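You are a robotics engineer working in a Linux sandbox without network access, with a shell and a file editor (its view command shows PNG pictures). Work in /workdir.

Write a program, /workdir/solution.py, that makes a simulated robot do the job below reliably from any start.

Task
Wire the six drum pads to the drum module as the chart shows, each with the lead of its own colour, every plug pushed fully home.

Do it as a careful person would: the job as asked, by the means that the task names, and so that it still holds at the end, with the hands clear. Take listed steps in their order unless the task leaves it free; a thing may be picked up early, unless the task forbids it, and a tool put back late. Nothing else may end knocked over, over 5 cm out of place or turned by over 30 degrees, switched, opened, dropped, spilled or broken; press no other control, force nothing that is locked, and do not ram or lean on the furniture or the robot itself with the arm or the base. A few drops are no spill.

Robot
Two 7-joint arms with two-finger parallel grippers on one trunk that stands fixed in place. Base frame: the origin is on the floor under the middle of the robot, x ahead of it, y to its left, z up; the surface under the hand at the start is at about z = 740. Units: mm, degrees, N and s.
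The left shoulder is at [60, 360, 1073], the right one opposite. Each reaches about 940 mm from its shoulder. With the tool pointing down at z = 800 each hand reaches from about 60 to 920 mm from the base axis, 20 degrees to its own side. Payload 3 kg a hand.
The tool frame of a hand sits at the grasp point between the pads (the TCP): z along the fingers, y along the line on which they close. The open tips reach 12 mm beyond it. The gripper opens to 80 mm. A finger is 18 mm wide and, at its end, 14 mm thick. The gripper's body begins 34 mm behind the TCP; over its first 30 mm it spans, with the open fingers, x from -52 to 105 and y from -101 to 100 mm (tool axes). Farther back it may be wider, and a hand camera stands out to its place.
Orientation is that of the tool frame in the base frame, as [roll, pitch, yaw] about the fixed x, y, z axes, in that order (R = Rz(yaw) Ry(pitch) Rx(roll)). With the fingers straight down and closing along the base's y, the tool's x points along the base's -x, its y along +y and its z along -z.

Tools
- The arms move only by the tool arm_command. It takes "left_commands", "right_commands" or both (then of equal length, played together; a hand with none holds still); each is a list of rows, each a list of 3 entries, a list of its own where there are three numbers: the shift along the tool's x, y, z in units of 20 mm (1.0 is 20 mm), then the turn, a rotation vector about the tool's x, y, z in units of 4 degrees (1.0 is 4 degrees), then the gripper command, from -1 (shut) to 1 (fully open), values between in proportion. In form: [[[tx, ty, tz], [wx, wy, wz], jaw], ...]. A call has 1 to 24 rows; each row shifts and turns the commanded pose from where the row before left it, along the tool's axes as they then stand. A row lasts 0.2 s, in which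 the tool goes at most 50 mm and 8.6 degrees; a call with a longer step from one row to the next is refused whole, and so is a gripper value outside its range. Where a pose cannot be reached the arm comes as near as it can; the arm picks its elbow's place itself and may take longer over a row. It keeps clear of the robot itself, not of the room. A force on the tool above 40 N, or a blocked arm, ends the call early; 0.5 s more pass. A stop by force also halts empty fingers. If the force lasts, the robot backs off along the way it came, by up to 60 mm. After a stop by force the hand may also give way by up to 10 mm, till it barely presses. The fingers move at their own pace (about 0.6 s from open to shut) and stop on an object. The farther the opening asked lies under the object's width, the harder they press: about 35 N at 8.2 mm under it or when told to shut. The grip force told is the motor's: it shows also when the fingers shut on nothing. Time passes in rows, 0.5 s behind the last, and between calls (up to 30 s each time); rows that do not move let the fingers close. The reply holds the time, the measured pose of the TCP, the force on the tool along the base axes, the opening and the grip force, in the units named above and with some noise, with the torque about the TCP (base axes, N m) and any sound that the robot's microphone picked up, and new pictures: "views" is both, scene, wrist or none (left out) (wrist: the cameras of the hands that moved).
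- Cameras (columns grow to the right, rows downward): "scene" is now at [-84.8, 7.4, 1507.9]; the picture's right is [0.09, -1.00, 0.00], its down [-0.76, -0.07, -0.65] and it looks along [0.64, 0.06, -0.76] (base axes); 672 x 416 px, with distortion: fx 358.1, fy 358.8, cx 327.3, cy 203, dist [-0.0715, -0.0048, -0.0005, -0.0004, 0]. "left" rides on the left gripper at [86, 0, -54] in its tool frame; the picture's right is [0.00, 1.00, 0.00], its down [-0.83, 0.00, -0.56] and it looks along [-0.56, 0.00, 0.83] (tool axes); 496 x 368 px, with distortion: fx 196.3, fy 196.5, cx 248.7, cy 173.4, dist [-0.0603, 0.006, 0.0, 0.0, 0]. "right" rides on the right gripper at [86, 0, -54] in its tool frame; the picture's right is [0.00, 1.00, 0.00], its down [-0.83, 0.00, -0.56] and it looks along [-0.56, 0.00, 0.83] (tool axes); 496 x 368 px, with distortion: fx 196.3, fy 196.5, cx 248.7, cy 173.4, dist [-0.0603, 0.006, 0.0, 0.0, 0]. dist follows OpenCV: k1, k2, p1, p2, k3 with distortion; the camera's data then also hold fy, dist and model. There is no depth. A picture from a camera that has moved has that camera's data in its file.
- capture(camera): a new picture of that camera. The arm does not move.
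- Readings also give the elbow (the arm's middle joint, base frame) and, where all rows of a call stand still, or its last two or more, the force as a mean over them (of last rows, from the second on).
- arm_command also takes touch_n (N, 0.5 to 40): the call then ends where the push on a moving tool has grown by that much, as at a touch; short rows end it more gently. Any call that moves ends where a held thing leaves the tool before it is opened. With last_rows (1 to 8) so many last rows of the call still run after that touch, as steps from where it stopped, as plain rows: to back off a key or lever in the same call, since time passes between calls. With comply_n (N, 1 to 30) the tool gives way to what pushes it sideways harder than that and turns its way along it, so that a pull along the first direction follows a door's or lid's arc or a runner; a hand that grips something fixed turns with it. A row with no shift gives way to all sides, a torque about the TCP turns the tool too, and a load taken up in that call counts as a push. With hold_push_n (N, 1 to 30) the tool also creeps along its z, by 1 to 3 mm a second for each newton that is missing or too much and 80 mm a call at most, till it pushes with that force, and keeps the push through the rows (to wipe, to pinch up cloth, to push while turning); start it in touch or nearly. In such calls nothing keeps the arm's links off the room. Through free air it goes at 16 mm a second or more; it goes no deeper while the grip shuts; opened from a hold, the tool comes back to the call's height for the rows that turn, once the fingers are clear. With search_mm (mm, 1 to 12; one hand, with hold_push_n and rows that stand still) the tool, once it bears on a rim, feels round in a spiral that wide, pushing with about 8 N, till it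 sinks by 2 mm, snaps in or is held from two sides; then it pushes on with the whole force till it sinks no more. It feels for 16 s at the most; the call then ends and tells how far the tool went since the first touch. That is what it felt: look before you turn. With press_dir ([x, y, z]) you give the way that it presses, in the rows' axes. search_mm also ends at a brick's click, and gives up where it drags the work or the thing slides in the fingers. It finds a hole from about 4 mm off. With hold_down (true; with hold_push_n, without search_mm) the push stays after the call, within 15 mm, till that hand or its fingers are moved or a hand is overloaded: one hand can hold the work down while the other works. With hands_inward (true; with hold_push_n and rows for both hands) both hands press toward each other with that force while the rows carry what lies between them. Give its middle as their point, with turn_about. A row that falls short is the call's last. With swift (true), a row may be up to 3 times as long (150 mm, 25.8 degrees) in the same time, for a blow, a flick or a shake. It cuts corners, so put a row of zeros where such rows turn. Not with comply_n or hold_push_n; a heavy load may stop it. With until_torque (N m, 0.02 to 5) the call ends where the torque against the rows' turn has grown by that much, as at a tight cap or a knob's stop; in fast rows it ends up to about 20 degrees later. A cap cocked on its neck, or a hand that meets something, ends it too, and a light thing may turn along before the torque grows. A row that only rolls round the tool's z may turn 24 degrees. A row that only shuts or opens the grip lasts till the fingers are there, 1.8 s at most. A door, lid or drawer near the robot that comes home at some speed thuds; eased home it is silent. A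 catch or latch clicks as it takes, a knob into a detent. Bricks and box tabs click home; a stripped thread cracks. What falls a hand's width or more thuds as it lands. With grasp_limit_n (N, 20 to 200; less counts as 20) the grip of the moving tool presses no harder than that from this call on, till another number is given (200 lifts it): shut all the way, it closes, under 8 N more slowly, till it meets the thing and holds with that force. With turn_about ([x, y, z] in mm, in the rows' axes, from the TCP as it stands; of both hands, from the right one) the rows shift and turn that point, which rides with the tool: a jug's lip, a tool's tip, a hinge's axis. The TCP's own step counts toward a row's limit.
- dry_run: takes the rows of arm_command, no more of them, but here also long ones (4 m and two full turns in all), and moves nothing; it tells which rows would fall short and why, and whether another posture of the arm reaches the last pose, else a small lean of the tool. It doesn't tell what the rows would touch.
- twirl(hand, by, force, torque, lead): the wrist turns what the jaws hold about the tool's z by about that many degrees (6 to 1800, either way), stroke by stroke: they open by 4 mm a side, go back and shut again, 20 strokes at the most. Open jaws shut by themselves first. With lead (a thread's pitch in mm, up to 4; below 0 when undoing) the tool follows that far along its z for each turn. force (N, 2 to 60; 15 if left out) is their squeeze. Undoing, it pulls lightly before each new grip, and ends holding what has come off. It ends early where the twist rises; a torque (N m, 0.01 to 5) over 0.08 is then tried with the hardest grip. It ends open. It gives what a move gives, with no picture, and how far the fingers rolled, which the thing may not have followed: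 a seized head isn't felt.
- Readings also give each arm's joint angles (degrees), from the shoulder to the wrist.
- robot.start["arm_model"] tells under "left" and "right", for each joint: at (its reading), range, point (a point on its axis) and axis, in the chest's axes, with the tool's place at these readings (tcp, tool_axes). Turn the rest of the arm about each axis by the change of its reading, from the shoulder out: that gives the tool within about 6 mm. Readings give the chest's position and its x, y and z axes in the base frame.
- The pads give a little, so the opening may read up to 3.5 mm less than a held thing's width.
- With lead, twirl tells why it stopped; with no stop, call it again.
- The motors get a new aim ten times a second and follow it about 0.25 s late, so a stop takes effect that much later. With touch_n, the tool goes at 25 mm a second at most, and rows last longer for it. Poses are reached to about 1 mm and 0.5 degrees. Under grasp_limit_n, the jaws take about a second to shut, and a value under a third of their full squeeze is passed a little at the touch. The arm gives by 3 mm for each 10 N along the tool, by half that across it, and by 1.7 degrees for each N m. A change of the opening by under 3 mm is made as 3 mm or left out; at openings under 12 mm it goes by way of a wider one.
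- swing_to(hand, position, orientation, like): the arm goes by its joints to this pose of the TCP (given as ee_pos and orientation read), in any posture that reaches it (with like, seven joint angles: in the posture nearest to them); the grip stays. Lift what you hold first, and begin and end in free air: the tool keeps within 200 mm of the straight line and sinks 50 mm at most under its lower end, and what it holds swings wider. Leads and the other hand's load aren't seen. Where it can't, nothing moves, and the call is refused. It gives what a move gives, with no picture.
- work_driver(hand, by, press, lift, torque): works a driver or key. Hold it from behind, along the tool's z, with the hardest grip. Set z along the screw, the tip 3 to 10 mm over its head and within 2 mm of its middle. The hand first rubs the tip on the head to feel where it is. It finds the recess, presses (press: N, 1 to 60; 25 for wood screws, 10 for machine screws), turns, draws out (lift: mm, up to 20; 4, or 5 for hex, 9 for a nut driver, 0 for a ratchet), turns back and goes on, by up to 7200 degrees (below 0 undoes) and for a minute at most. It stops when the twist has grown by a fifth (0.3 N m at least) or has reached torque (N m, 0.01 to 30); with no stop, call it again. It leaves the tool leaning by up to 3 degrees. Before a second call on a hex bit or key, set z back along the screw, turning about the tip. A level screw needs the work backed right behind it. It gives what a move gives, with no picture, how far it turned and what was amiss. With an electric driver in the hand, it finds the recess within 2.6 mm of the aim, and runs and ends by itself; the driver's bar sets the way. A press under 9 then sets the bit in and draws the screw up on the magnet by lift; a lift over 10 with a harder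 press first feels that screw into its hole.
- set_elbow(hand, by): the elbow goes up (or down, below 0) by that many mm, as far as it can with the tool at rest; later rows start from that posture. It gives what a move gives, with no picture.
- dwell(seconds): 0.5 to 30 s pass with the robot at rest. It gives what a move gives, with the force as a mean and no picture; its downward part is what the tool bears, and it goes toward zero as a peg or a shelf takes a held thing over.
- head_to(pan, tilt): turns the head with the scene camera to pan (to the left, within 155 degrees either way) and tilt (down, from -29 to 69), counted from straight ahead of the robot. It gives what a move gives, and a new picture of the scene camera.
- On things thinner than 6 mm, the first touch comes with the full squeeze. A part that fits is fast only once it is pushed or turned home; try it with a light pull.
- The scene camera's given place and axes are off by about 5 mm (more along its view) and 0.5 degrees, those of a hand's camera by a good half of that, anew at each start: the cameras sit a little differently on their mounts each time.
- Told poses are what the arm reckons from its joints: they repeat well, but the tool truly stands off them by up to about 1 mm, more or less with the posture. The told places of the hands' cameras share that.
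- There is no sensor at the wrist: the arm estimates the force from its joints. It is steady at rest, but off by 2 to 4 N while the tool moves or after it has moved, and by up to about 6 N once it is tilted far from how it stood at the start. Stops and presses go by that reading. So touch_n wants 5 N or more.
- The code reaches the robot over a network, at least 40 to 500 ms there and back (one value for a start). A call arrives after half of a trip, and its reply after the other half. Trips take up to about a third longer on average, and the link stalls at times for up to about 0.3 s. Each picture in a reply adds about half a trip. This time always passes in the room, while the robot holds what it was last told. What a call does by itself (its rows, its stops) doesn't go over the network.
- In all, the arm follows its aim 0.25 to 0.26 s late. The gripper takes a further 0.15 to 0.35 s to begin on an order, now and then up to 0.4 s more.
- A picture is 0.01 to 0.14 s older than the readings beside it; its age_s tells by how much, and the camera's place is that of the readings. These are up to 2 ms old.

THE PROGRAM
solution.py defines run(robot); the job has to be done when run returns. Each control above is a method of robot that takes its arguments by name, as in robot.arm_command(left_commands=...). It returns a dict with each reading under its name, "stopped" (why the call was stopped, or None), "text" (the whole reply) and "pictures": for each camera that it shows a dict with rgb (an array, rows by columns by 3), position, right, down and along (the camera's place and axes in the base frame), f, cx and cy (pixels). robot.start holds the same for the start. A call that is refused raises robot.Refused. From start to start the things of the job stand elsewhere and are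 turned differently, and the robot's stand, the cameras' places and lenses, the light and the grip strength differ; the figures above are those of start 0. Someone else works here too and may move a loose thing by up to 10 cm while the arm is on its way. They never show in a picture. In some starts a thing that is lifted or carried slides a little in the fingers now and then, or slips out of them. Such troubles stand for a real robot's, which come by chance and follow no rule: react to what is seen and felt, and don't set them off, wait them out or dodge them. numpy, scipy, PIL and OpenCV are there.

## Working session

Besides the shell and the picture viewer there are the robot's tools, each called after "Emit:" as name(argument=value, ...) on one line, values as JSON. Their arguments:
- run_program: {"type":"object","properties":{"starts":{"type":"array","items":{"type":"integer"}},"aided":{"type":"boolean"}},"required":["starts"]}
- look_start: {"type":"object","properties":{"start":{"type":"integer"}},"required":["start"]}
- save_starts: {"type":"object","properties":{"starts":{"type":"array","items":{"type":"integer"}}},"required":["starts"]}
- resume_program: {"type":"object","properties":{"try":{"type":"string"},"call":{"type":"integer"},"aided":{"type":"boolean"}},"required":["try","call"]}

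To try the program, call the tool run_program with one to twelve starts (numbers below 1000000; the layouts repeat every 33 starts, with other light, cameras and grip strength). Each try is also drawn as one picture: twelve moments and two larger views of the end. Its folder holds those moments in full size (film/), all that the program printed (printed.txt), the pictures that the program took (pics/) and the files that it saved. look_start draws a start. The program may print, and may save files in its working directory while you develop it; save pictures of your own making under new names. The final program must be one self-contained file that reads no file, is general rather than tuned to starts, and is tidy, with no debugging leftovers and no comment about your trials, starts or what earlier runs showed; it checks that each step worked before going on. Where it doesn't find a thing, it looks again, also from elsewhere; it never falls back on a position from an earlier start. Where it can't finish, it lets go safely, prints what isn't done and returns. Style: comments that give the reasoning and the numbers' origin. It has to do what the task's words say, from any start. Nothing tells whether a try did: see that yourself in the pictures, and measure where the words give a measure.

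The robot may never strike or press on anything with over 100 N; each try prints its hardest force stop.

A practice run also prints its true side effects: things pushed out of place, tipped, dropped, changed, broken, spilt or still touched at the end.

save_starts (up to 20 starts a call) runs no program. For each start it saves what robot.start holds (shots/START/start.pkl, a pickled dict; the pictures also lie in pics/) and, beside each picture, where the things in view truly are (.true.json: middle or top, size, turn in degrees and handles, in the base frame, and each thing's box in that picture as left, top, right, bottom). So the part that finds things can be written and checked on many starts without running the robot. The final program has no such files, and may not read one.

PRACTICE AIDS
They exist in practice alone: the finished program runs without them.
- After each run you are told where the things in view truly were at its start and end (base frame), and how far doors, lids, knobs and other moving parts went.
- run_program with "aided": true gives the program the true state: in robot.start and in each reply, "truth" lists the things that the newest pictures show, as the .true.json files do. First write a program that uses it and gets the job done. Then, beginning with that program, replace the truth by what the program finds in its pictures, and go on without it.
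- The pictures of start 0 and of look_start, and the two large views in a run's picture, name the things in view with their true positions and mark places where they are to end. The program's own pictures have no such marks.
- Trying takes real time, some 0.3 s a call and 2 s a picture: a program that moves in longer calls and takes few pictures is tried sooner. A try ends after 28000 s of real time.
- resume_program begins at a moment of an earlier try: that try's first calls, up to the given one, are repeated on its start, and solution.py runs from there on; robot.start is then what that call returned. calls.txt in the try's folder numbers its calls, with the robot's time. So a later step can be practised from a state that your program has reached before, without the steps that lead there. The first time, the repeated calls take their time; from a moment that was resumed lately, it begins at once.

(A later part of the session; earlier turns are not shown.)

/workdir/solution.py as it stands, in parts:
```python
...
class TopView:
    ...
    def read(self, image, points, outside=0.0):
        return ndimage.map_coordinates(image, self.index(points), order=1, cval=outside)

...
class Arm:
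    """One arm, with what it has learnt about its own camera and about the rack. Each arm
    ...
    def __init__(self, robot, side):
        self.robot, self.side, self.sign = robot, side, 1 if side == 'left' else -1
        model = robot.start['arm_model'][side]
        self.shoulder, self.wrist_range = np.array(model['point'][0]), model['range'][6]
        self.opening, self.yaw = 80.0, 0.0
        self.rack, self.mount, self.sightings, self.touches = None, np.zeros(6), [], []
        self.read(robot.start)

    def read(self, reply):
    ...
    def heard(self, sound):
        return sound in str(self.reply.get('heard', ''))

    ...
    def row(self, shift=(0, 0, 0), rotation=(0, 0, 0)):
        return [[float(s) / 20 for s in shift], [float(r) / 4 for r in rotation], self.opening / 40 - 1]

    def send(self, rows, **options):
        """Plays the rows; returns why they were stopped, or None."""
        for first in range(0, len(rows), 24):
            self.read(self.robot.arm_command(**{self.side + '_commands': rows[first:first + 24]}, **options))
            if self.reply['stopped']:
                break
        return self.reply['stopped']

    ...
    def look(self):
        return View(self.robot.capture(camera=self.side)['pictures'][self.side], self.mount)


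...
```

```bash
cd /workdir; cat runs/012_start20/log.txt | cut -c1-220; cat runs/012_start0/log.txt | cut -c1-200 | head -90
```

```text
   29 c17 right rack [519.6  33.8 740.1] 0.019596098498648146 [ 3.2  0.5  3.2  0.2 -0.2 -0.3] 0.08114560661186943
   49 c33 left rack [518.2  33.3 741. ] -0.17402902220578675 [ 0.1 -0.7  1.1 -0.2  0.   0.1] 0.08775596227305016
   58 c38 blue -280.0 attempt 0 [(array([  78., -123.]), 81, 0.65, np.float64(5.4)), (array([  30., -136.]), 78, 0.58, np.float64(5.8))]
   61 c40 close [  30.  -136.1] 75 0.77 ends turned -90.0 lean 16.0 tips 8.0 0.0 0.0 cost 5.8
   61 c40 spot [ 170. -235.    7.] 75.01959609849865 cost 4.1
   69 c44 touch False early -0.9 [-1.2, -4.1, 6.3]
   71 c45 gap 30.9
   80 c49 STOPPED stopped in row 1 (right hand): the force on the tool passed its limit at 40 N (the readings are from after the stop); the commanded pose is now the measured one
   85 c51 SETBACK blue lead: the arm fell short
   86 c52 SETBACK blue lead: the arm fell short
   86 c53 SETBACK blue lead: the arm fell short
   87 c54 SETBACK blue lead: the arm fell short
   88 c55 SETBACK blue lead: the arm fell short
   89 c56 SETBACK blue lead: the arm fell short
   90 c57 SETBACK blue lead: the arm fell short
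   91 c58 SETBACK blue lead: the arm fell short
   91 c59 SETBACK blue lead: the arm fell short
   92 c60 SETBACK blue lead: the arm fell short
   93 c61 SETBACK blue lead: the arm fell short
   94 c62 SETBACK blue lead: the arm fell short
   95 c63 SETBACK blue lead: the arm fell short
   96 c64 SETBACK blue lead: the arm fell short
   96 c65 SETBACK blue lead: the arm fell short
   97 c66 CRASH Traceback (most recent call last):
  File "solution.py", line 937, in run
    try: _run(_Spy(robot))
         ~~~~^^^^^^^^^^^^^
  File "solution.py", line 913, in run
    Job(robot).do()
    ~~~~~~~~~~~~~^^
  File "solution.py", line 906, in do
    self.seat(place)
    ~~~~~~~~~^^^^^^^
  File "solution.py", line 865, in seat
    arm = self.use(self.arms[pad < 0])
  File "solution.py", line 650, in use
    self.park(self.busy)
    ~~~~~~~~~^^^^^^^^^^^
  File "solution.py", line 646, in park
    arm.move((420, arm.sign * 520, TABLE + 310), 0, 0)
    ~~~~~~~~^^^^^^^^^^^^^^^^^^^^^^^^^^^^^^^^^^^^^^^^^^
  File "solution.py", line 495, in move
    raise Setback('the arm fell short')
<run_path>.Setback: the arm fell short

   29 c17 right rack [619.6  84.5 739.9] -0.0816517998672824 [ 0.5  2.  -4.3  0.  -0.3 -0.1] 0.07368647204407353
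   49 c33 left rack [619.6  85.9 740.8] 0.06820428345246018 [-0.7  2.8  2.9  0.  -0.2 -0.1] 0.07866367909849714
   57 c38 blue -280.0 attempt 0 [(array([  78., -154.]), 77, 0.7, np.float64(5.4)), (array([  37., -163.]), 78, 0.6, np.float64(5.8))]
   61 c40 close [  36.  -162.2] 77 0.85 ends turned -90.0 lean 16.0 tips 8.0 0.0 0.0 cost 5.8
   61 c40 spot [125. -50.   7.] 74.91834820013271 cost 4.2
   69 c44 touch True early -0.4 [1.8, -0.5, 1.6]
   71 c46 gap 31.0
   83 c53 blue -280.0 attempt 1 [(array([124., -53.]), 81, 0.71, np.float64(0.2)), (array([  67., -105.]), 50, 0.68, np.float64(6.0))]
   86 c55 close [  66.3 -104.7] 49 0.88 ends turned -83.0 lean 8.0 tips 9.3 0.0 0.0 cost 6.0
   86 c55 spot [165. -40.   7.] 44.91834820013272 cost 4.0
   95 c59 touch False early -0.5 [-2.1, -0.7, 5.6]
   96 c60 STOPPED stopped in row 1 (right hand): the force on the tool passed its limit at 40 N (the readings are from after the stop); the commanded pose is now the measured one
   96 c60 gap 41.5
   96 c60 SETBACK blue lead: the fingers closed to 42 mm, which is not the barrel
  100 c64 blue -280.0 attempt 2 [(array([125., -56.]), 82, 0.72, np.float64(0.2)), (array([  67., -106.]), 50, 0.69, np.float64(9.0))]
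  104 c66 close [  66.7 -105.5] 50 0.87 ends turned -83.0 lean 8.0 tips 9.3 0.0 0.0 cost 9.0
  104 c66 spot [165. -40.   7.] 44.91834820013272 cost 4.0
  112 c69 touch True early 0.0 [-0.5, 1.7, 1.4]
  114 c71 gap 31.0
  126 c78 blue -280.0 attempt 3 [(array([167., -33.]), 73, 0.76, np.float64(2.0)), (array([135., -47.]), 66, 0.68, np.float64(2.0))]
  131 c80 close [134.1 -45.8] 66 0.86 sides turned 0.0 lean 4.0 tips 0.6 -4.0 -2.5 cost 3.8
  139 c85 touch False early -0.5 [2.1, 0.3, 3.1]
  141 c87 gap 13.3
  153 c94 STOPPED stopped in row 4 (right hand): it sank and bears again, or is held from two sides; the commanded pose is now the measured one
  153 c94 pushed None off [-8.2  0.2  0.2] stopped in row 4 (right hand): it sank and bears again, or is held from two sides; the commanded pose is now the measured one gap 13.3
  155 c96 SETBACK blue lead: the plug did not snap home
  167 c103 blue -280.0 attempt 4 [(array([291.,  12.]), 125, 0.81, np.float64(3.4))]
  172 c105 SETBACK blue lead: the blue plug is no longer there
  188 c113 SETBACK blue lead: no loose blue plug is in sight
  203 c121 SETBACK blue lead: no loose blue plug is in sight
  218 c129 SETBACK blue lead: no loose blue plug is in sight
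  233 c137 SETBACK blue lead: no loose blue plug is in sight
  248 c145 SETBACK blue lead: no loose blue plug is in sight
  262 c153 SETBACK blue lead: no loose blue plug is in sight
  277 c161 SETBACK blue lead: no loose blue plug is in sight
  292 c169 SETBACK blue lead: no loose blue plug is in sight
  306 c177 SETBACK blue lead: no loose blue plug is in sight
  322 c185 SETBACK blue lead: no loose blue plug is in sight
  333 c191 blue -90.0 attempt 7 [(array([293., -41.]), 20, 0.32, np.float64(3.9))]
  336 c193 SETBACK blue lead: the blue plug is no longer there
  343 c196 red 390.0 attempt 0 [(array([82., 38.]), -91, 0.83, np.float64(5.4)), (array([41., 37.]), -92, 0.68, np.float64(5.4))]
  347 c198 close [40.7 37.9] -92 0.89 ends turned 90.0 lean 8.0 tips 9.3 0.0 0.0 cost 5.4
  347 c198 spot [120.  70.   7.] -89.93179571654754 cost 3.8
  354 c201 touch False early -1.6 [-0.9, -1.4, 5.5]
  356 c202 gap 31.0
  366 c209 red 390.0 attempt 1 [(array([125.,  63.]), -108, 0.87, np.float64(0.3)), (array([83., 38.]), -92, 0.82, np.float64(5.4))]
  370 c211 close [82.1 39.9] -92 0.91 ends turned 90.0 lean 8.0 tips 9.3 0.0 0.0 cost 5.4
  370 c211 spot [115.  -0.   7.] -89.93179571654754 cost 3.7
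  378 c215 touch False early -1.3 [-0.9, 0.7, 5.5]
  379 c216 gap 31.0
  389 c223 red 390.0 attempt 2 [(array([150.,  15.]), -106, 0.86, np.float64(0.8)), (array([116.,  -1.]), -93, 0.85, np.float64(0.9))]
  395 c225 close [116.8  -0.2] -94 0.88 sides turned 0.0 lean 4.0 tips 0.6 -4.0 2.5 cost 1.3
  401 c228 touch False early -1.8 [-0.9, -1.2, 4.4]
  403 c230 gap 13.0
  415 c236 STOPPED stopped in row 4 (left hand): it sank and bears again, or is held from two sides; the commanded pose is now the measured one
  415 c236 pushed None off [-7.1 -0.9 -0.3] stopped in row 4 (left hand): it sank and bears again, or is held from two sides; the commanded pose is now the measured one gap 13.0
  417 c238 SETBACK red lead: the plug did not snap home
  430 c245 red 390.0 attempt 3 [(array([100., 204.]), -82, 0.71, np.float64(5.4))]
  434 c247 close [100.1 203.7] -81 0.86 ends turned 90.0 lean 8.0 tips 9.3 0.0 0.0 cost 5.4
  434 c247 spot [170. 250.   7.] -74.93179571654754 cost 3.6
  441 c250 touch False early -1.6 [-0.7, -0.3, 4.2]
  442 c251 gap 31.0
  453 c258 red 390.0 attempt 4 [(array([175., 246.]), -95, 0.71, np.float64(3.7)), (array([119., 412.]), -32, 0.32, np.float64(5.1))]
  457 c260 close [114.6 409.6] -22 0.64 sides turned 0.0 lean 4.0 tips 4.8 -4.0 0.0 cost 4.4
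  465 c265 touch False early -0.2 [-0.7, -1.6, 1.9]
  466 c266 gap 13.3
  478 c274 STOPPED stopped in row 4 (left hand): it sank and bears again, or is held from two sides; the commanded pose is now the measured one
  478 c274 pushed None off [-20.2  -0.9   3.4] stopped in row 4 (left hand): it sank and bears again, or is held from two sides; the commanded pose is now the measured one gap 13.3
  480 c276 SETBACK red lead: the plug did not snap home
  492 c283 red 390.0 attempt 5 [(array([177., 238.]), -79, 0.71, np.float64(5.4)), (array([119., 393.]), -12, 0.46, np.float64(5.6))]
  497 c285 close [119. 394.] -1 0.59 ends turned 90.0 lean 8.0 tips 9.3 0.0 0.0 cost 5.7
  497 c285 spot [125. 370.   7.] 0.06820428345246018 cost 1.7
  504 c288 touch True early 0.8 [-2.4, -0.6, 2.8]
  506 c290 gap 31.0
  518 c297 red 390.0 attempt 6 [(array([179., 237.]), -78, 0.72, np.float64(5.4)), (array([127., 374.]), -15, 0.43, np.float64(5.6))]
  523 c299 close [125.3 376.3] -8 0.65 sides turned 0.0 lean 4.0 tips 0.6 0.0 0.0 cost 5.2
  531 c302 touch True early -1.7 [-0.4, -1.9, 0.7]
  533 c304 gap 13.0
  548 c312 STOPPED stopped in row 4 (left hand): it sank and bears again, or is held from two sides; the commanded pose is now the measured one
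  548 c312 pushed None off [-10.7  -0.7  -2.6] stopped in row 4 (left hand): it sank and bears again, or is held from two sides; the commanded pose is now the measured one gap 13.0
  550 c314 SETBACK red lead: the plug did not snap home
  562 c321 red 390.0 attempt 7 [(array([179., 235.]), -81, 0.71, np.float64(5.4)), (array([120., 393.]), -12, 0.41, np.float64(5.6))]
  567 c323 close [119.8 393.3] -1 0.61 ends turned 90.0 lean 8.0 tips 9.3 0.0 0.0 cost 5.7
  567 c323 spot [125. 360.   7.] 0.06820428345246018 cost 1.9
  575 c327 touch True early -0.6 [-1.4, -0.8, 1.5]
  578 c329 gap 31.0
  590 c336 red 54.0 attempt 0 [(array([181., 234.]), -79, 0.73, np.float64(3.6)), (array([126., 364.]), -16, 0.43, np.float64(3.9))]
  594 c338 close [123.6 364.9] -9 0.7 sides turned 0.0 lean 4.0 tips 4.8 -4.0 0.0 cost 3.5
  602 c342 touch False early 0.0 [0.0, -1.7, 0.5]
  603 c343 gap 12.8
```

```bash
cd /workdir && sed -n '44,52p' runs/012_start20/calls.log | cut -c1-330; grep -h pushed runs/012_start0/log.txt runs/012_start12/log.txt | sed 's/stopped in row 4//; s/; the commanded.*one//' | cut -c1-150; grep -h -E "SETBACK|HEARD" runs/012_start12/log.txt | cut -c1-120
```

```text
44 arm_command {'touch_n': 6} right 13 [485.3, -100.4, 761.8] [179.8, 16.1, 165.3] [-1.2, -4.1, 6.3] 45.9 [46.8, 29.5, -18.1, 137.7, -44.4, 3.7, 90.4] 69.1 None None
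45 arm_command {} right 1 [485.8, -99.5, 762.5] [-180.0, 16.0, 165.5] [1.4, -0.3, 8.0] 30.9 [46.3, 29.4, -17.5, 137.5, -44.0, 4.3, 89.9] 70.8 None None
46 arm_command {} right 4 [485.0, -101.0, 790.9] [-180.0, 15.7, 165.5] [0.8, -1.5, -1.5] 30.9 [43.5, 23.9, -14.5, 139.7, -41.9, 8.0, 86.3] 72.3 None None
47 arm_command {} right 13 [345.4, -199.4, 790.8] [-180.0, 16.0, 165.0] [-0.9, 1.3, -0.5] 30.9 [94.4, 25.6, -66.2, 167.8, -49.2, -15.3, 97.1] 75.5 None None
48 arm_command {'touch_n': 6} right 14 [345.5, -199.5, 762.8] [-180.0, 16.0, 165.1] [-0.1, -0.4, 2.6] 30.9 [88.8, 34.8, -57.8, 165.6, -45.6, -22.6, 98.5] 78.9 None None
49 arm_command {} right 1 [345.4, -199.6, 763.3] [-180.0, 16.0, 165.1] [0.2, 1.4, -1.2] 45.9 [88.9, 34.5, -57.9, 165.7, -45.6, -22.5, 98.4] 79.9 stopped in row 1 (right hand): the force on the tool passed its limit at 40 N (the readings are from after the stop); the commanded pose is now the measured one None
50 arm_command {} right 3 [345.7, -199.2, 845.6] [180.0, 16.3, 165.3] [1.1, -0.3, -0.5] 45.9 [30.1, 10.0, 21.6, 153.0, 119.1, -21.3, -56.0] 83.5 None None
51 arm_command {} right 7 [365.5, -170.6, 883.4] [-179.9, 3.8, 170.2] [-0.6, -1.7, -0.4] 45.9 [11.2, 14.1, 26.7, 133.0, 163.1, -32.9, -119.1] 84.9 None None
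52 arm_command {} right 5 [365.7, -170.9, 883.4] [179.6, 3.6, 170.1] [-0.3, -1.4, -0.2] 45.9 [10.4, 13.9, 27.0, 133.1, 163.9, -32.6, -120.1] 85.7 None None
  153 c94 pushed None off [-8.2  0.2  0.2]  (right hand): it sank and bears again, or is held from two sides gap 13.3
  415 c236 pushed None off [-7.1 -0.9 -0.3]  (left hand): it sank and bears again, or is held from two sides gap 13.0
  478 c274 pushed None off [-20.2  -0.9   3.4]  (left hand): it sank and bears again, or is held from two sides gap 13.3
  548 c312 pushed None off [-10.7  -0.7  -2.6]  (left hand): it sank and bears again, or is held from two sides gap 13.0
  614 c349 pushed None off [-11.4  -1.3  -0.8]  (left hand): it sank and bears again, or is held from two sides gap 13.0
  653 c373 pushed snap off [ 0.8 -0.5 -0.9]  (left hand): it sank and bears again, or is held from two sides gap 13.3
  689 c392 pushed snap off [1.  0.3 0.2]  (right hand): it sank and bears again, or is held from two sides gap 13.3
  720 c410 pushed snap off [1.5 0.2 0.2]  (right hand): it sank and bears again, or is held from two sides gap 13.3
  918 c513 pushed None off [-27.9   4.6   2.5] None gap 12.8
  956 c536 pushed snap off [ 0.3 -0.9  0.3]  (left hand): it sank and bears again, or is held from two sides gap 13.0
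  989 c555 pushed None off [-8.8 -0.6  0.2]  (left hand): it sank and bears again, or is held from two sides gap 13.3
 1028 c579 pushed None off [-7.4 -0.4  0.9]  (left hand): it sank and bears again, or is held from two sides gap 13.0
 1096 c620 pushed snap off [ 0.3 -0.9  0.3]  (left hand): it sank and bears again, or is held from two sides gap 13.3
 1147 c650 pushed None off [-9.7 -0.9 -0.1]  (left hand): it sank and bears again, or is held from two sides gap 13.0
 1185 c674 pushed None off [-9.2 -1.1  0.1]  (left hand): it sank and bears again, or is held from two sides gap 13.3
 1221 c696 pushed None off [-6.8 -0.2  0.8]  (left hand): it sank and bears again, or is held from two sides gap 13.0
 1274 c728 pushed snap off [ 0.8 -0.7  1. ]  (left hand): it sank and bears again, or is held from two sides gap 13.3
 1308 c749 pushed snap off [ 0.1 -0.7  0.3]  (left hand): it sank and bears again, or is held from two sides gap 13.0
 1347 c770 pushed snap off [2.1 0.5 0.2]  (right hand): it sank and bears again, or is held from two sides gap 13.3
 1381 c789 pushed snap off [ 1.2 -0.   0.5]  (right hand): it sank and bears again, or is held from two sides gap 13.3
  661 c291 pushed snap off [ 1.2 -0.6  0. ]  (left hand): it sank and bears again, or is held from two sides gap 13.1
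  729 c322 pushed None off [-8.6 -0.4  0.2]  (left hand): it sank and bears again, or is held from two sides gap 13.1
  782 c347 pushed None off [-18.9   0.2   1.1]  (left hand): it sank and bears again, or is held from two sides gap 13.3
  832 c370 pushed None off [-19.9   0.    2.9]  (left hand): it sank and bears again, or is held from two sides gap 13.3
  892 c394 pushed snap off [ 1.9 -0.8 -1.2]  (left hand): it sank and bears again, or is held from two sides gap 13.1
  984 c431 pushed snap off [1.8 0.8 0.1]  (right hand): it sank and bears again, or is held from two sides gap 13.3
 1026 c450 pushed None off [-7.2  0.6 -0.2]  (right hand): it sank and bears again, or is held from two sides gap 13.3
 1106 c488 pushed None off [-9.2  0.6 -0.1]  (right hand): it sank and bears again, or is held from two sides gap 13.1
 1191 c528 pushed None off [-9.   1.  -0.4]  (right hand): it sank and bears again, or is held from two sides gap 13.3
 1305 c579 pushed None off [-8.2  0.6 -0.5]  (right hand): it sank and bears again, or is held from two sides gap 13.1
 1367 c606 pushed None off [-8.9 -0.7 -1.2]  (left hand): it sank and bears again, or is held from two sides gap 13.3
 1425 c629 pushed snap off [ 3.7 -0.9 -4.9]  (left hand): it sank and bears again, or is held from two sides gap 13.3
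 1491 c657 pushed snap off [ 0.9 -0.5  1.2]  (left hand): it sank and bears again, or is held from two sides gap 13.3
 1534 c676 pushed snap off [ 2.7 -0.9  0.5]  (left hand): it sank and bears again, or is held from two sides gap 13.1
 1582 c697 pushed snap off [ 2.2 -0.7  0.2]  (left hand): it sank and bears again, or is held from two sides gap 13.3
 1630 c717 pushed snap off [0.5 0.8 0. ]  (right hand): it sank and bears again, or is held from two sides gap 13.3
 1672 c737 pushed snap off [0.8 0.6 0.3]  (right hand): it sank and bears again, or is held from two sides gap 13.1
  252 c119 SETBACK blue lead: the blue plug is no longer there
  262 c123 SETBACK blue lead: the blue plug is no longer there
  356 c165 SETBACK blue lead: the fingers closed to 24 mm, which is not the barrel
  431 c195 SETBACK blue lead: the fingers closed to 24 mm, which is not the barrel
  500 c224 SETBACK blue lead: the fingers closed to 24 mm, which is not the barrel
  535 c236 SETBACK blue lead: the fingers closed to 24 mm, which is not the barrel
  566 c249 SETBACK blue lead: the fingers closed to 19 mm, which is not the barrel
  620 c273 SETBACK red lead: the fingers closed to 46 mm, which is not the barrel
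  733 c324 SETBACK red lead: the plug did not snap home
  785 c349 SETBACK red lead: the plug did not snap home
  836 c372 SETBACK red lead: the plug did not snap home
 1029 c452 SETBACK orange lead: the plug did not snap home
 1110 c490 SETBACK orange lead: the plug did not snap home
 1194 c530 SETBACK orange lead: the plug did not snap home
 1214 c536 HEARD thud
 1269 c562 SETBACK orange lead: the arm was stopped: stopped in row 4 (right hand): the held thing left the tool; the co
 1308 c581 SETBACK orange lead: the plug did not snap home
 1370 c608 SETBACK green lead: the plug did not snap home
 1449 c641 SETBACK green lead: the fingers closed to 17 mm, which is not the barrel
```

View /workdir/runs/012_start0/film.png

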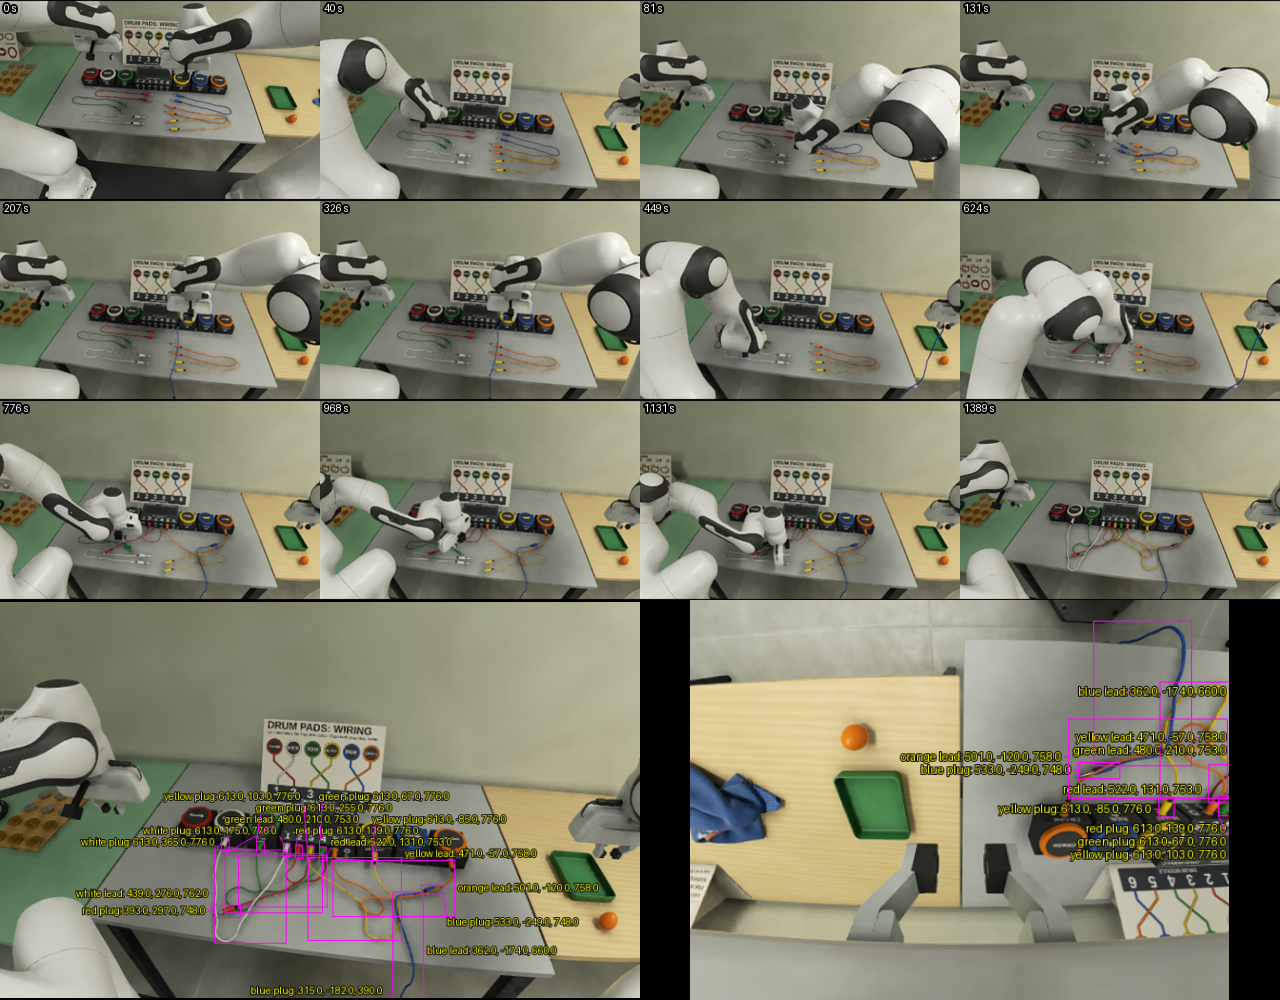

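```bash
cd /workdir && cat > sh.py <<'E'
import sys,glob,cv2,numpy as np,os
d=glob.glob('runs/'+sys.argv[1])[0]; a,b=int(sys.argv[2]),int(sys.argv[3]); sc=float(sys.argv[4]) if len(sys.argv)>4 else 1
ims=[]
for f in sorted(glob.glob(d+'/pics/*.png'),key=lambda f:int(os.path.basename(f).split('_')[0])):
    n=int(os.path.basename(f).split('_')[0])
    if a<=n<=b:
        im=cv2.imread(f); im=im[::-1,::-1][68:] if 'scene' not in f else im[30:330,90:586]
        im=cv2.resize(im,None,fx=sc,fy=sc,interpolation=cv2.INTER_AREA); cv2.putText(im,str(n),(5,20),0,0.6,(0,0,255),2); ims.append(im)
k=int(3/sc+0.01)
while len(ims)%k: ims.append(ims[0]*0)
cv2.imwrite('v/a.png', np.vstack([np.hstack(ims[i:i+k]) for i in range(0,len(ims),k)])); print(len(ims))
E
ls runs/012_start0/pics | grep png | head -24 | tr '\n' ' '; python sh.py 012_start0 36 106
cat > jt.py <<'E'
import sys,re,glob,numpy as np
for d in sorted(glob.glob('runs/'+sys.argv[1])):
    J={'left':[],'right':[]}
    for l in open(d+'/calls.log'):
        m=re.search(r'\} (left|right) \d+ .*\[([^\[\]]*)\] [\d.]+ ',l)
        if m:
            try: v=[float(x) for x in m.group(2).split(',')]
            except: continue
            if len(v)==7: J[m.group(1)].append(v)
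    for h in J:
        if J[h]: print(d[5:],h,np.min(J[h],0).round(),np.max(J[h],0).round())
E
python jt.py '012*'
```

```text
000_left.png 000_right.png 000_scene.png 004_scene.png 005_scene.png 008_right.png 010_right.png 013_right.png 017_right.png 021_right.png 023_right.png 027_left.png 029_left.png 033_left.png 037_left.png 040_left.png 042_left.png 046_right.png 049_right.png 065_right.png 068_right.png 079_right.png 082_right.png 097_right.png 12
012_start0 left [ -10.  -75. -164.  108.  -98.   -7. -139.] [164.  41.  22. 163.  74.  91. 119.]
012_start0 right [ -1. -47. -56.  61. -40.   8. -86.] [ 74.  56.  16. 148.  35.  86.  88.]
012_start12 left [  -9.  -37. -132.  100.  -29.    4. -158.] [103.  55.  18. 163.  70.  74.  69.]
012_start12 right [   3.  -44.  -54.   71.  -37.    4. -145.] [ 82.  63.  32. 150.  38.  77.  91.]
012_start20 left [-17. -26. -10. 136. -35.   4. -21.] [ 23.  17.  35. 158.  13.  64. 100.]
012_start20 right [  -7.  -28.  -66.  128.  -49.  -33. -125.] [ 94.  35.  33. 168. 165.  64. 100.]
```

View /workdir/v/a.png

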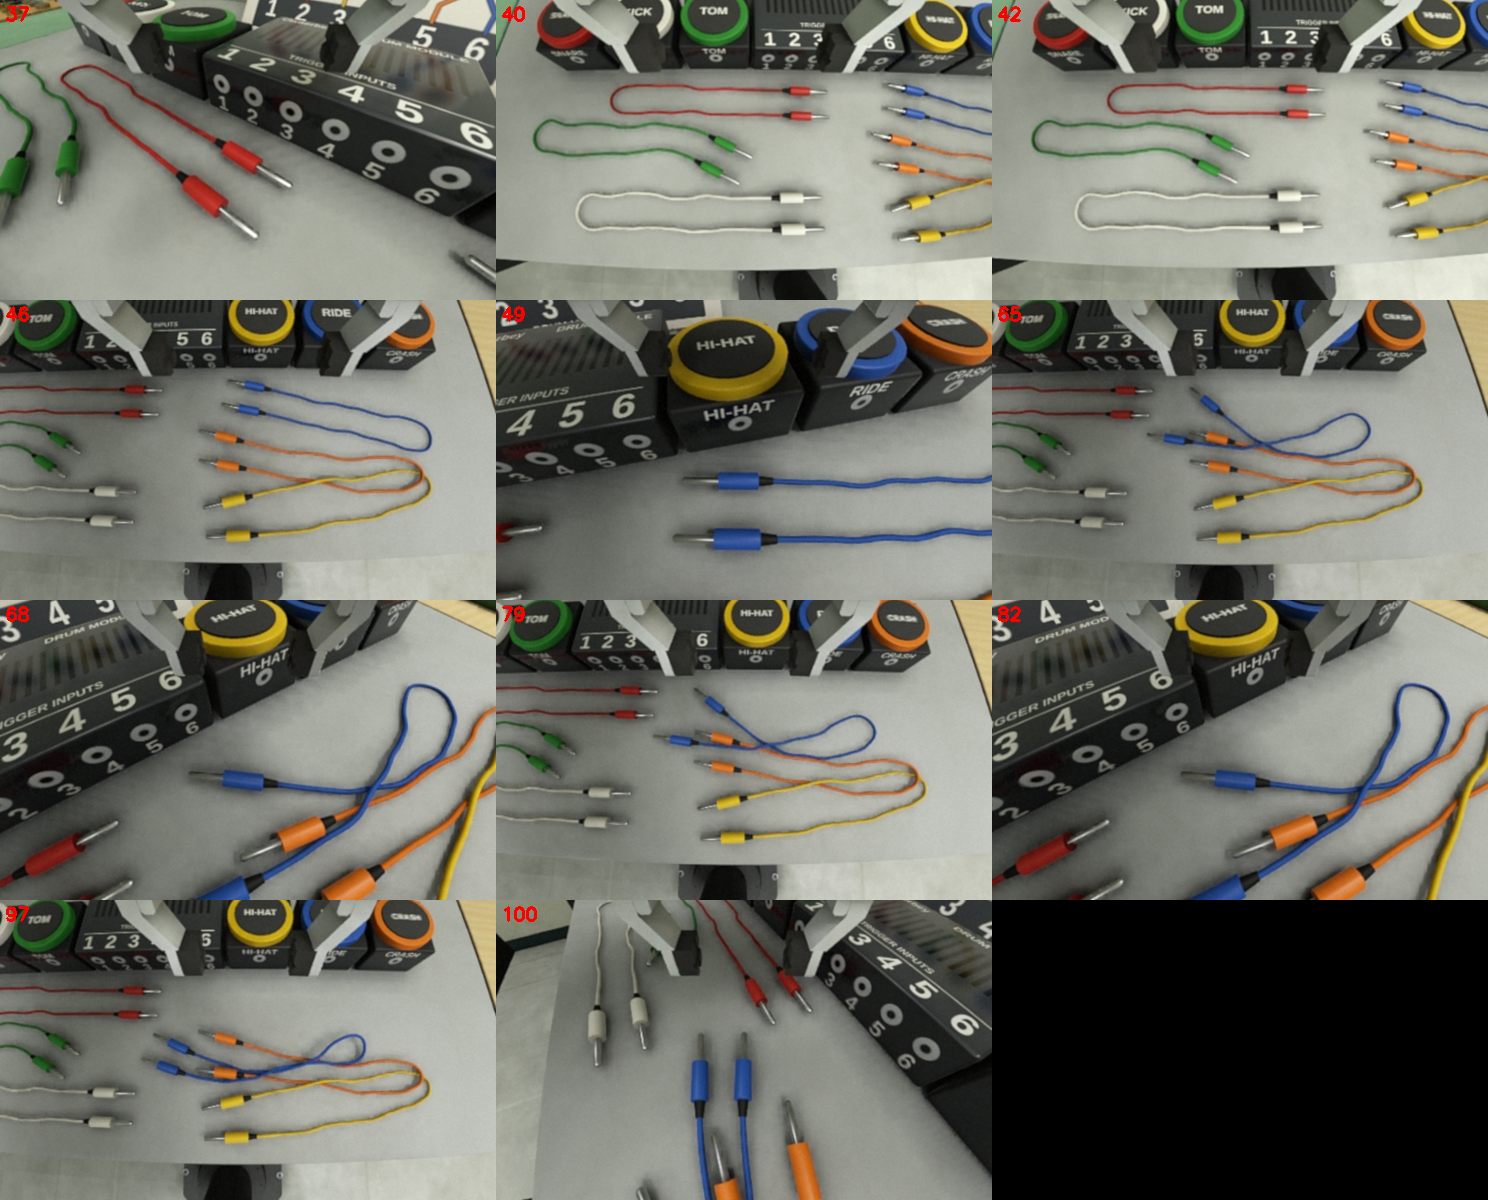

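```bash
cd /workdir && sed -n '1,3p;38,41p;88,96p' runs/012_start0/calls.txt | cut -c1-200; python sh.py 012_start0 101 136
```

```text
1 2.1 s arm_command
2 5.1 s arm_command
3 6.2 s head_to
38 57.3 s capture
39 60.9 s arm_command
40 61.0 s capture
41 63.5 s arm_command
88 140.8 s capture
89 142.6 s arm_command
90 145.6 s arm_command
91 147.1 s arm_command
92 148.1 s arm_command
93 148.2 s capture
94 152.7 s arm_command
95 152.8 s capture
96 155.0 s arm_command
9
```

View /workdir/v/a.png

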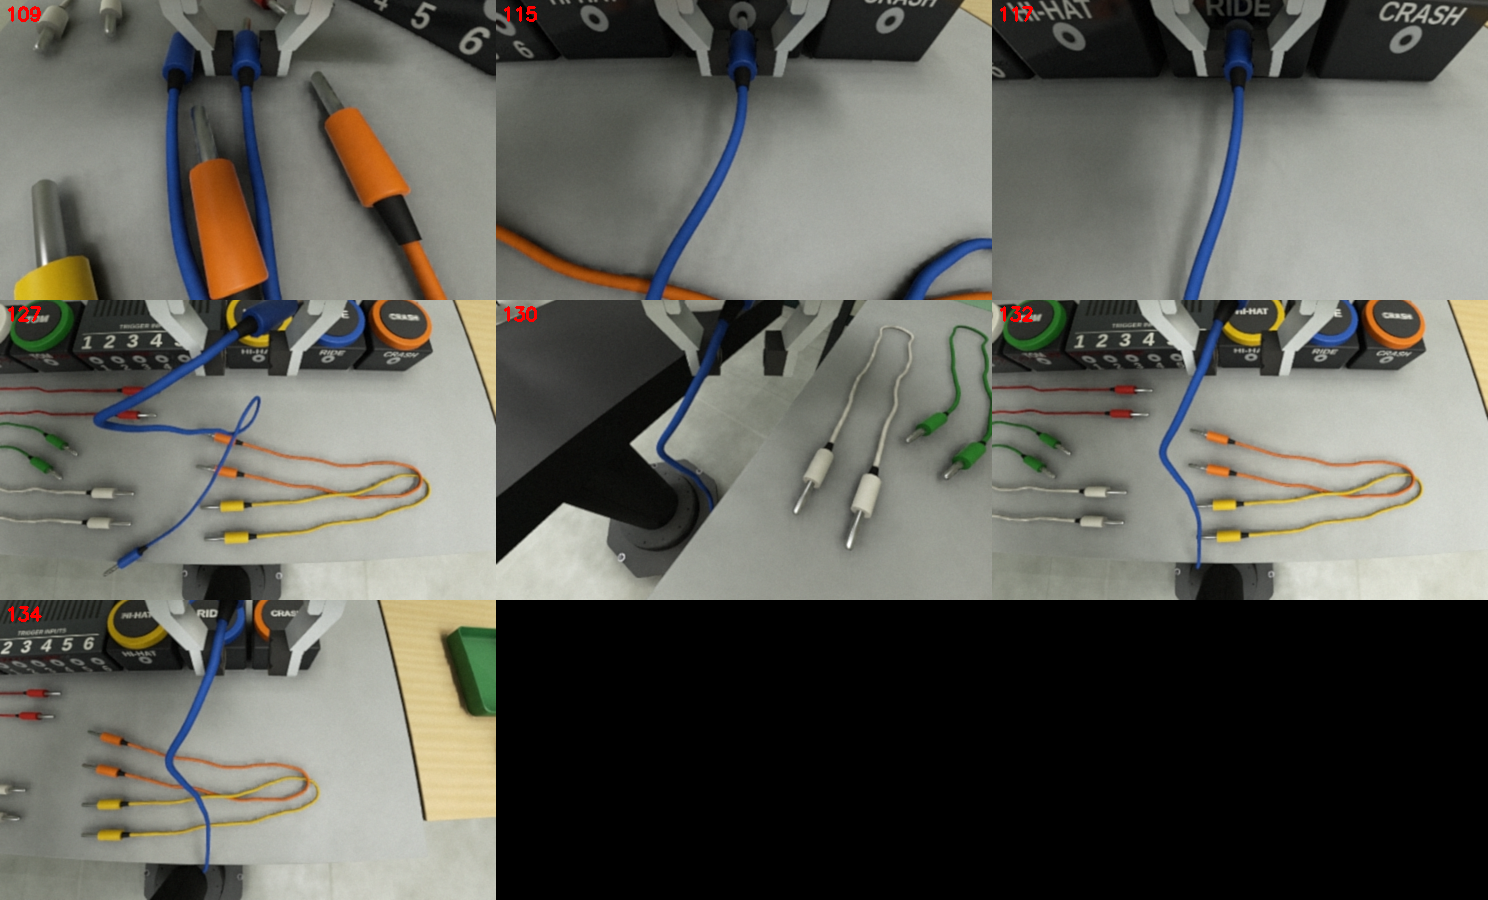

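```bash
cd /workdir && cat > sh.py <<'E'
import sys,glob,cv2,numpy as np,os
def pics(d):
    calls=[int(l.split()[0]) for l in open(d+'/calls.txt') if l.split()[3] in('capture','head_to')]
    F=[f for f in sorted(glob.glob(d+'/pics/*.png'),key=lambda f:int(os.path.basename(f).split('_')[0])) if not os.path.basename(f).startswith('000')]
    return list(zip(calls[len(calls)-len(F):] if len(F)<len(calls) else calls,F))
if __name__=='__main__':
  ims=[]; sc=1
  for arg in sys.argv[1:]:
    if ':' not in arg: sc=float(arg); continue
    run,rng=arg.split(':'); d=glob.glob('runs/'+run)[0]
    for part in rng.split(','):
      a,b=(part.split('-')*2)[:2]
      for n,f in pics(d):
        if int(a)<=n<=int(b):
            im=cv2.imread(f); im=im[::-1,::-1][48:] if 'scene' not in f else im[30:350,90:586]
            im=cv2.resize(im,None,fx=sc,fy=sc,interpolation=cv2.INTER_AREA); cv2.putText(im,run.split('start')[-1]+':'+str(n),(5,20),0,0.6,(0,0,255),2); ims.append(im)
  k=min(int(3/sc+0.01),len(ims))
  while len(ims)%k: ims.append(ims[0]*0)
  cv2.imwrite('v/a.png', np.vstack([np.hstack(ims[i:i+k]) for i in range(0,len(ims),k)])); print(len(ims))
E
sed -n '92,102p' runs/012_start0/calls.log | sed 's/; the commanded pose is now the measured one//' | cut -c1-300
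```

```text
92 arm_command {} right 2 [563.2, -195.6, 783.0] [-180.0, 4.1, -179.7] [1.2, 0.7, -0.9] 13.3 [34.8, 28.4, -14.0, 132.1, 17.3, 17.1, 6.0] 148.1 None None
93 capture {'camera': 'right'}
94 arm_command {'hold_push_n': 18, 'search_mm': 5, 'press_dir': [-0.997418654792246, -0.006661031245272962, 0.07149585816798136]} right 4 [591.3, -195.3, 783.0] [-179.7, 3.7, -180.0] [2.2, 0.2, -2.1] 13.3 [33.7, 31.1, -14.3, 126.5, 16.5, 20.5, 6.3] 152.7 stopped in row 4 (right hand): it sank and be
95 capture {'camera': 'right'}
96 arm_command {} right 8 [550.1, -195.2, 783.0] [-179.7, 3.6, 179.9] [1.1, 0.3, 1.1] 13.3 [35.7, 27.2, -14.2, 134.2, 16.6, 16.7, 7.5] 155.0 None None
97 arm_command {} right 3 [550.4, -194.9, 814.8] [-179.7, 3.7, 179.9] [0.9, 2.2, -0.3] 13.3 [37.9, 22.4, -17.0, 135.4, 13.8, 20.3, 9.6] 156.2 None None
98 arm_command {} right 4 [494.1, -195.7, 814.7] [179.9, 3.6, 179.9] [0.8, 0.0, -0.1] 13.3 [40.7, 16.6, -17.1, 145.7, 13.0, 15.3, 12.0] 157.5 None None
99 arm_command {'touch_n': 6} right 23 [494.8, -195.7, 754.7] [179.8, 3.6, 179.9] [-0.8, 1.0, -0.6] 13.3 [33.5, 27.1, -8.6, 142.6, 19.2, 7.6, 7.1] 162.7 None None
100 arm_command {} right 1 [494.8, -195.7, 753.4] [179.8, 3.6, 179.8] [-0.7, 1.1, -1.0] 23.2 [33.4, 27.3, -8.5, 142.5, 19.3, 7.5, 7.0] 163.7 None None
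101 arm_command {} right 4 [493.7, -195.0, 845.7] [179.9, 3.7, 179.9] [0.8, 1.7, 0.0] 23.2 [43.1, 11.2, -20.5, 146.6, 7.8, 19.6, 16.0] 165.0 None None
102 arm_command {} right 5 [504.2, -65.3, 959.6] [-179.8, -20.0, 179.6] [-0.2, -1.0, -1.0] 23.2 [44.4, 15.0, -14.9, 114.1, 14.3, 69.7, 22.6] 166.6 None None
```

```bash
cd /workdir && cat > exA.py <<'E'
def run(robot):
    arm=Arm(robot,'right'); arm.opening=0.0
    def st(t): print(t,arm.place,arm.reply['right_wrist_force'],arm.reply['right_torque'],arm.reply.get('heard'),(arm.reply['stopped'] or '')[:60])
    print(robot.start['text'][-400:])
    st('start')
    for i in range(16):
        arm.send([arm.row(arm.axes.T@np.array([1.0,0,0])),arm.row(),arm.row()]); st(i)
        if arm.heard('snap') or abs(arm.reply['right_wrist_force'][0])>27: break
    arm.look()
E
cat > mk.sh <<'E'
#!/bin/bash
# experiment: library + given run()
cd /workdir; cat src/[a-g]_*.py $1 src/z_dev.py | python -c "
import sys
s=sys.stdin.read().replace(\"model = robot.start['arm_model'][side]\",\"model = robot.start.get('arm_model',{side:{'point':[[60,360*self.sign,0]],'range':[[-209,119]]*7}})[side]\")
open('solution.py','w').write(s)"
E
chmod +x mk.sh; ./mk.sh exA.py
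```

```text
(no output)
```

Emit:
resume_program(try="runs/012_start0", call=94)

```text
start 0: the program ran to its end; ended at 166 s after 12 calls; force stops 1, the hardest at 40 N; side effects: blue lead b is still touched; picture: runs/013_start0/film.png
truly, at the start (base frame, mm): red lead middle [564.0, 294.0, 743.0]; red plug middle [537.0, 114.0, 747.0], turned 158.0 degrees; red plug middle [579.0, 113.0, 747.0], turned 171.0 degrees; white lead middle [395.0, 317.0, 743.0]; white plug middle [374.0, 136.0, 747.0], turned 7.0 degrees; white plug middle [416.0, 136.0, 747.0], turned 175.0 degrees; green lead middle [500.0, 415.0, 743.0]; green plug middle [451.0, 250.0, 747.0], turned -24.0 degrees; green plug middle [489.0, 232.0, 747.0], turned 151.0 degrees; yellow lead middle [406.0, -218.0, 744.0]; yellow plug middle [358.0, -43.0, 747.0], turned 174.0 degrees; yellow plug middle [404.0, -36.0, 747.0], turned 14.0 degrees; blue lead middle [525.0, -238.0, 743.0]; blue plug middle [545.0, -58.0, 747.0], turned -6.0 degrees; blue plug middle [586.0, -67.0, 747.0], turned 164.0 degrees; orange lead middle [450.0, -203.0, 743.0]
truly, at the end (base frame, mm): red lead middle [564.0, 294.0, 743.0]; red plug middle [537.0, 114.0, 747.0], turned 158.0 degrees; red plug middle [579.0, 113.0, 747.0], turned 171.0 degrees; white lead middle [395.0, 317.0, 743.0]; white plug middle [374.0, 136.0, 747.0], turned 7.0 degrees; white plug middle [416.0, 136.0, 747.0], turned 175.0 degrees; green lead middle [500.0, 415.0, 743.0]; green plug middle [451.0, 250.0, 747.0], turned -24.0 degrees; green plug middle [489.0, 232.0, 747.0], turned 151.0 degrees; yellow lead middle [401.0, -218.0, 743.0]; yellow plug middle [358.0, -43.0, 747.0], turned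 175.0 degrees; yellow plug middle [403.0, -36.0, 747.0], turned 7.0 degrees; blue lead middle [461.0, -210.0, 752.0]; blue plug middle [415.0, -12.0, 747.0], turned 8.0 degrees; blue plug middle [611.0, -195.0, 776.0], turned -92.0 degrees; orange lead middle [445.0, -202.0, 743.0]
urn about the tool's z of: [140.0, -270.0]
the right tool went since the first touch: [10.0, 0.3, 0.0]
chest position: [0.1, -0.0, 1073.0]
chest axes: [[1.0, 0.0, -0.0001], [0.0, 1.0, 0.0], [0.0001, 0.0, 1.0]]
head pan, tilt: [7.9, 38.1]
stops so far: 1, the hardest at 40 N
stopped in row 4 (right hand): it sank and bears again, or is held from two sides; the commanded pose is now the measured one
start [ 591.3 -195.3  783.2] [2.2, 0.2, -2.1] [0.15, -0.26, -0.37] None stopped in row 4 (right hand): it sank and bears again, or i
0 [ 591.3 -195.3  783.2] [-1.7, 0.2, 0.0] [0.15, -0.36, -0.37] None 
1 [ 591.3 -195.3  783.2] [-4.9, -0.4, 0.9] [0.15, -0.41, -0.39] None 
2 [ 591.3 -195.2  783.2] [-7.9, -1.2, 1.6] [0.16, -0.42, -0.43] None 
3 [ 591.3 -195.2  783.3] [-11.0, -1.5, 2.4] [0.13, -0.45, -0.45] None 
4 [ 592.2 -195.2  783. ] [-10.6, 0.0, 1.9] [0.22, -0.44, -0.44] None 
5 [ 593.1 -195.1  783. ] [-11.2, -1.6, 2.4] [0.16, -0.47, -0.51] None 
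6 [ 594.2 -195.5  783.2] [-10.2, 1.2, 2.3] [0.07, -0.45, -0.44] None 
7 [ 594.9 -195.1  783.2] [-10.8, 0.1, 2.4] [-0.02, -0.51, -0.54] None 
8 [ 596.4 -195.5  783. ] [-11.1, 1.8, 1.6] [-0.06, -0.56, -0.41] None 
9 [ 597.2 -195.1  783. ] [-10.8, 0.2, 2.4] [-0.08, -0.5, -0.44] None 
10 [ 598.3 -195.2  782.8] [-10.2, 1.7, 3.0] [-0.1, -0.5, -0.42] snap
```

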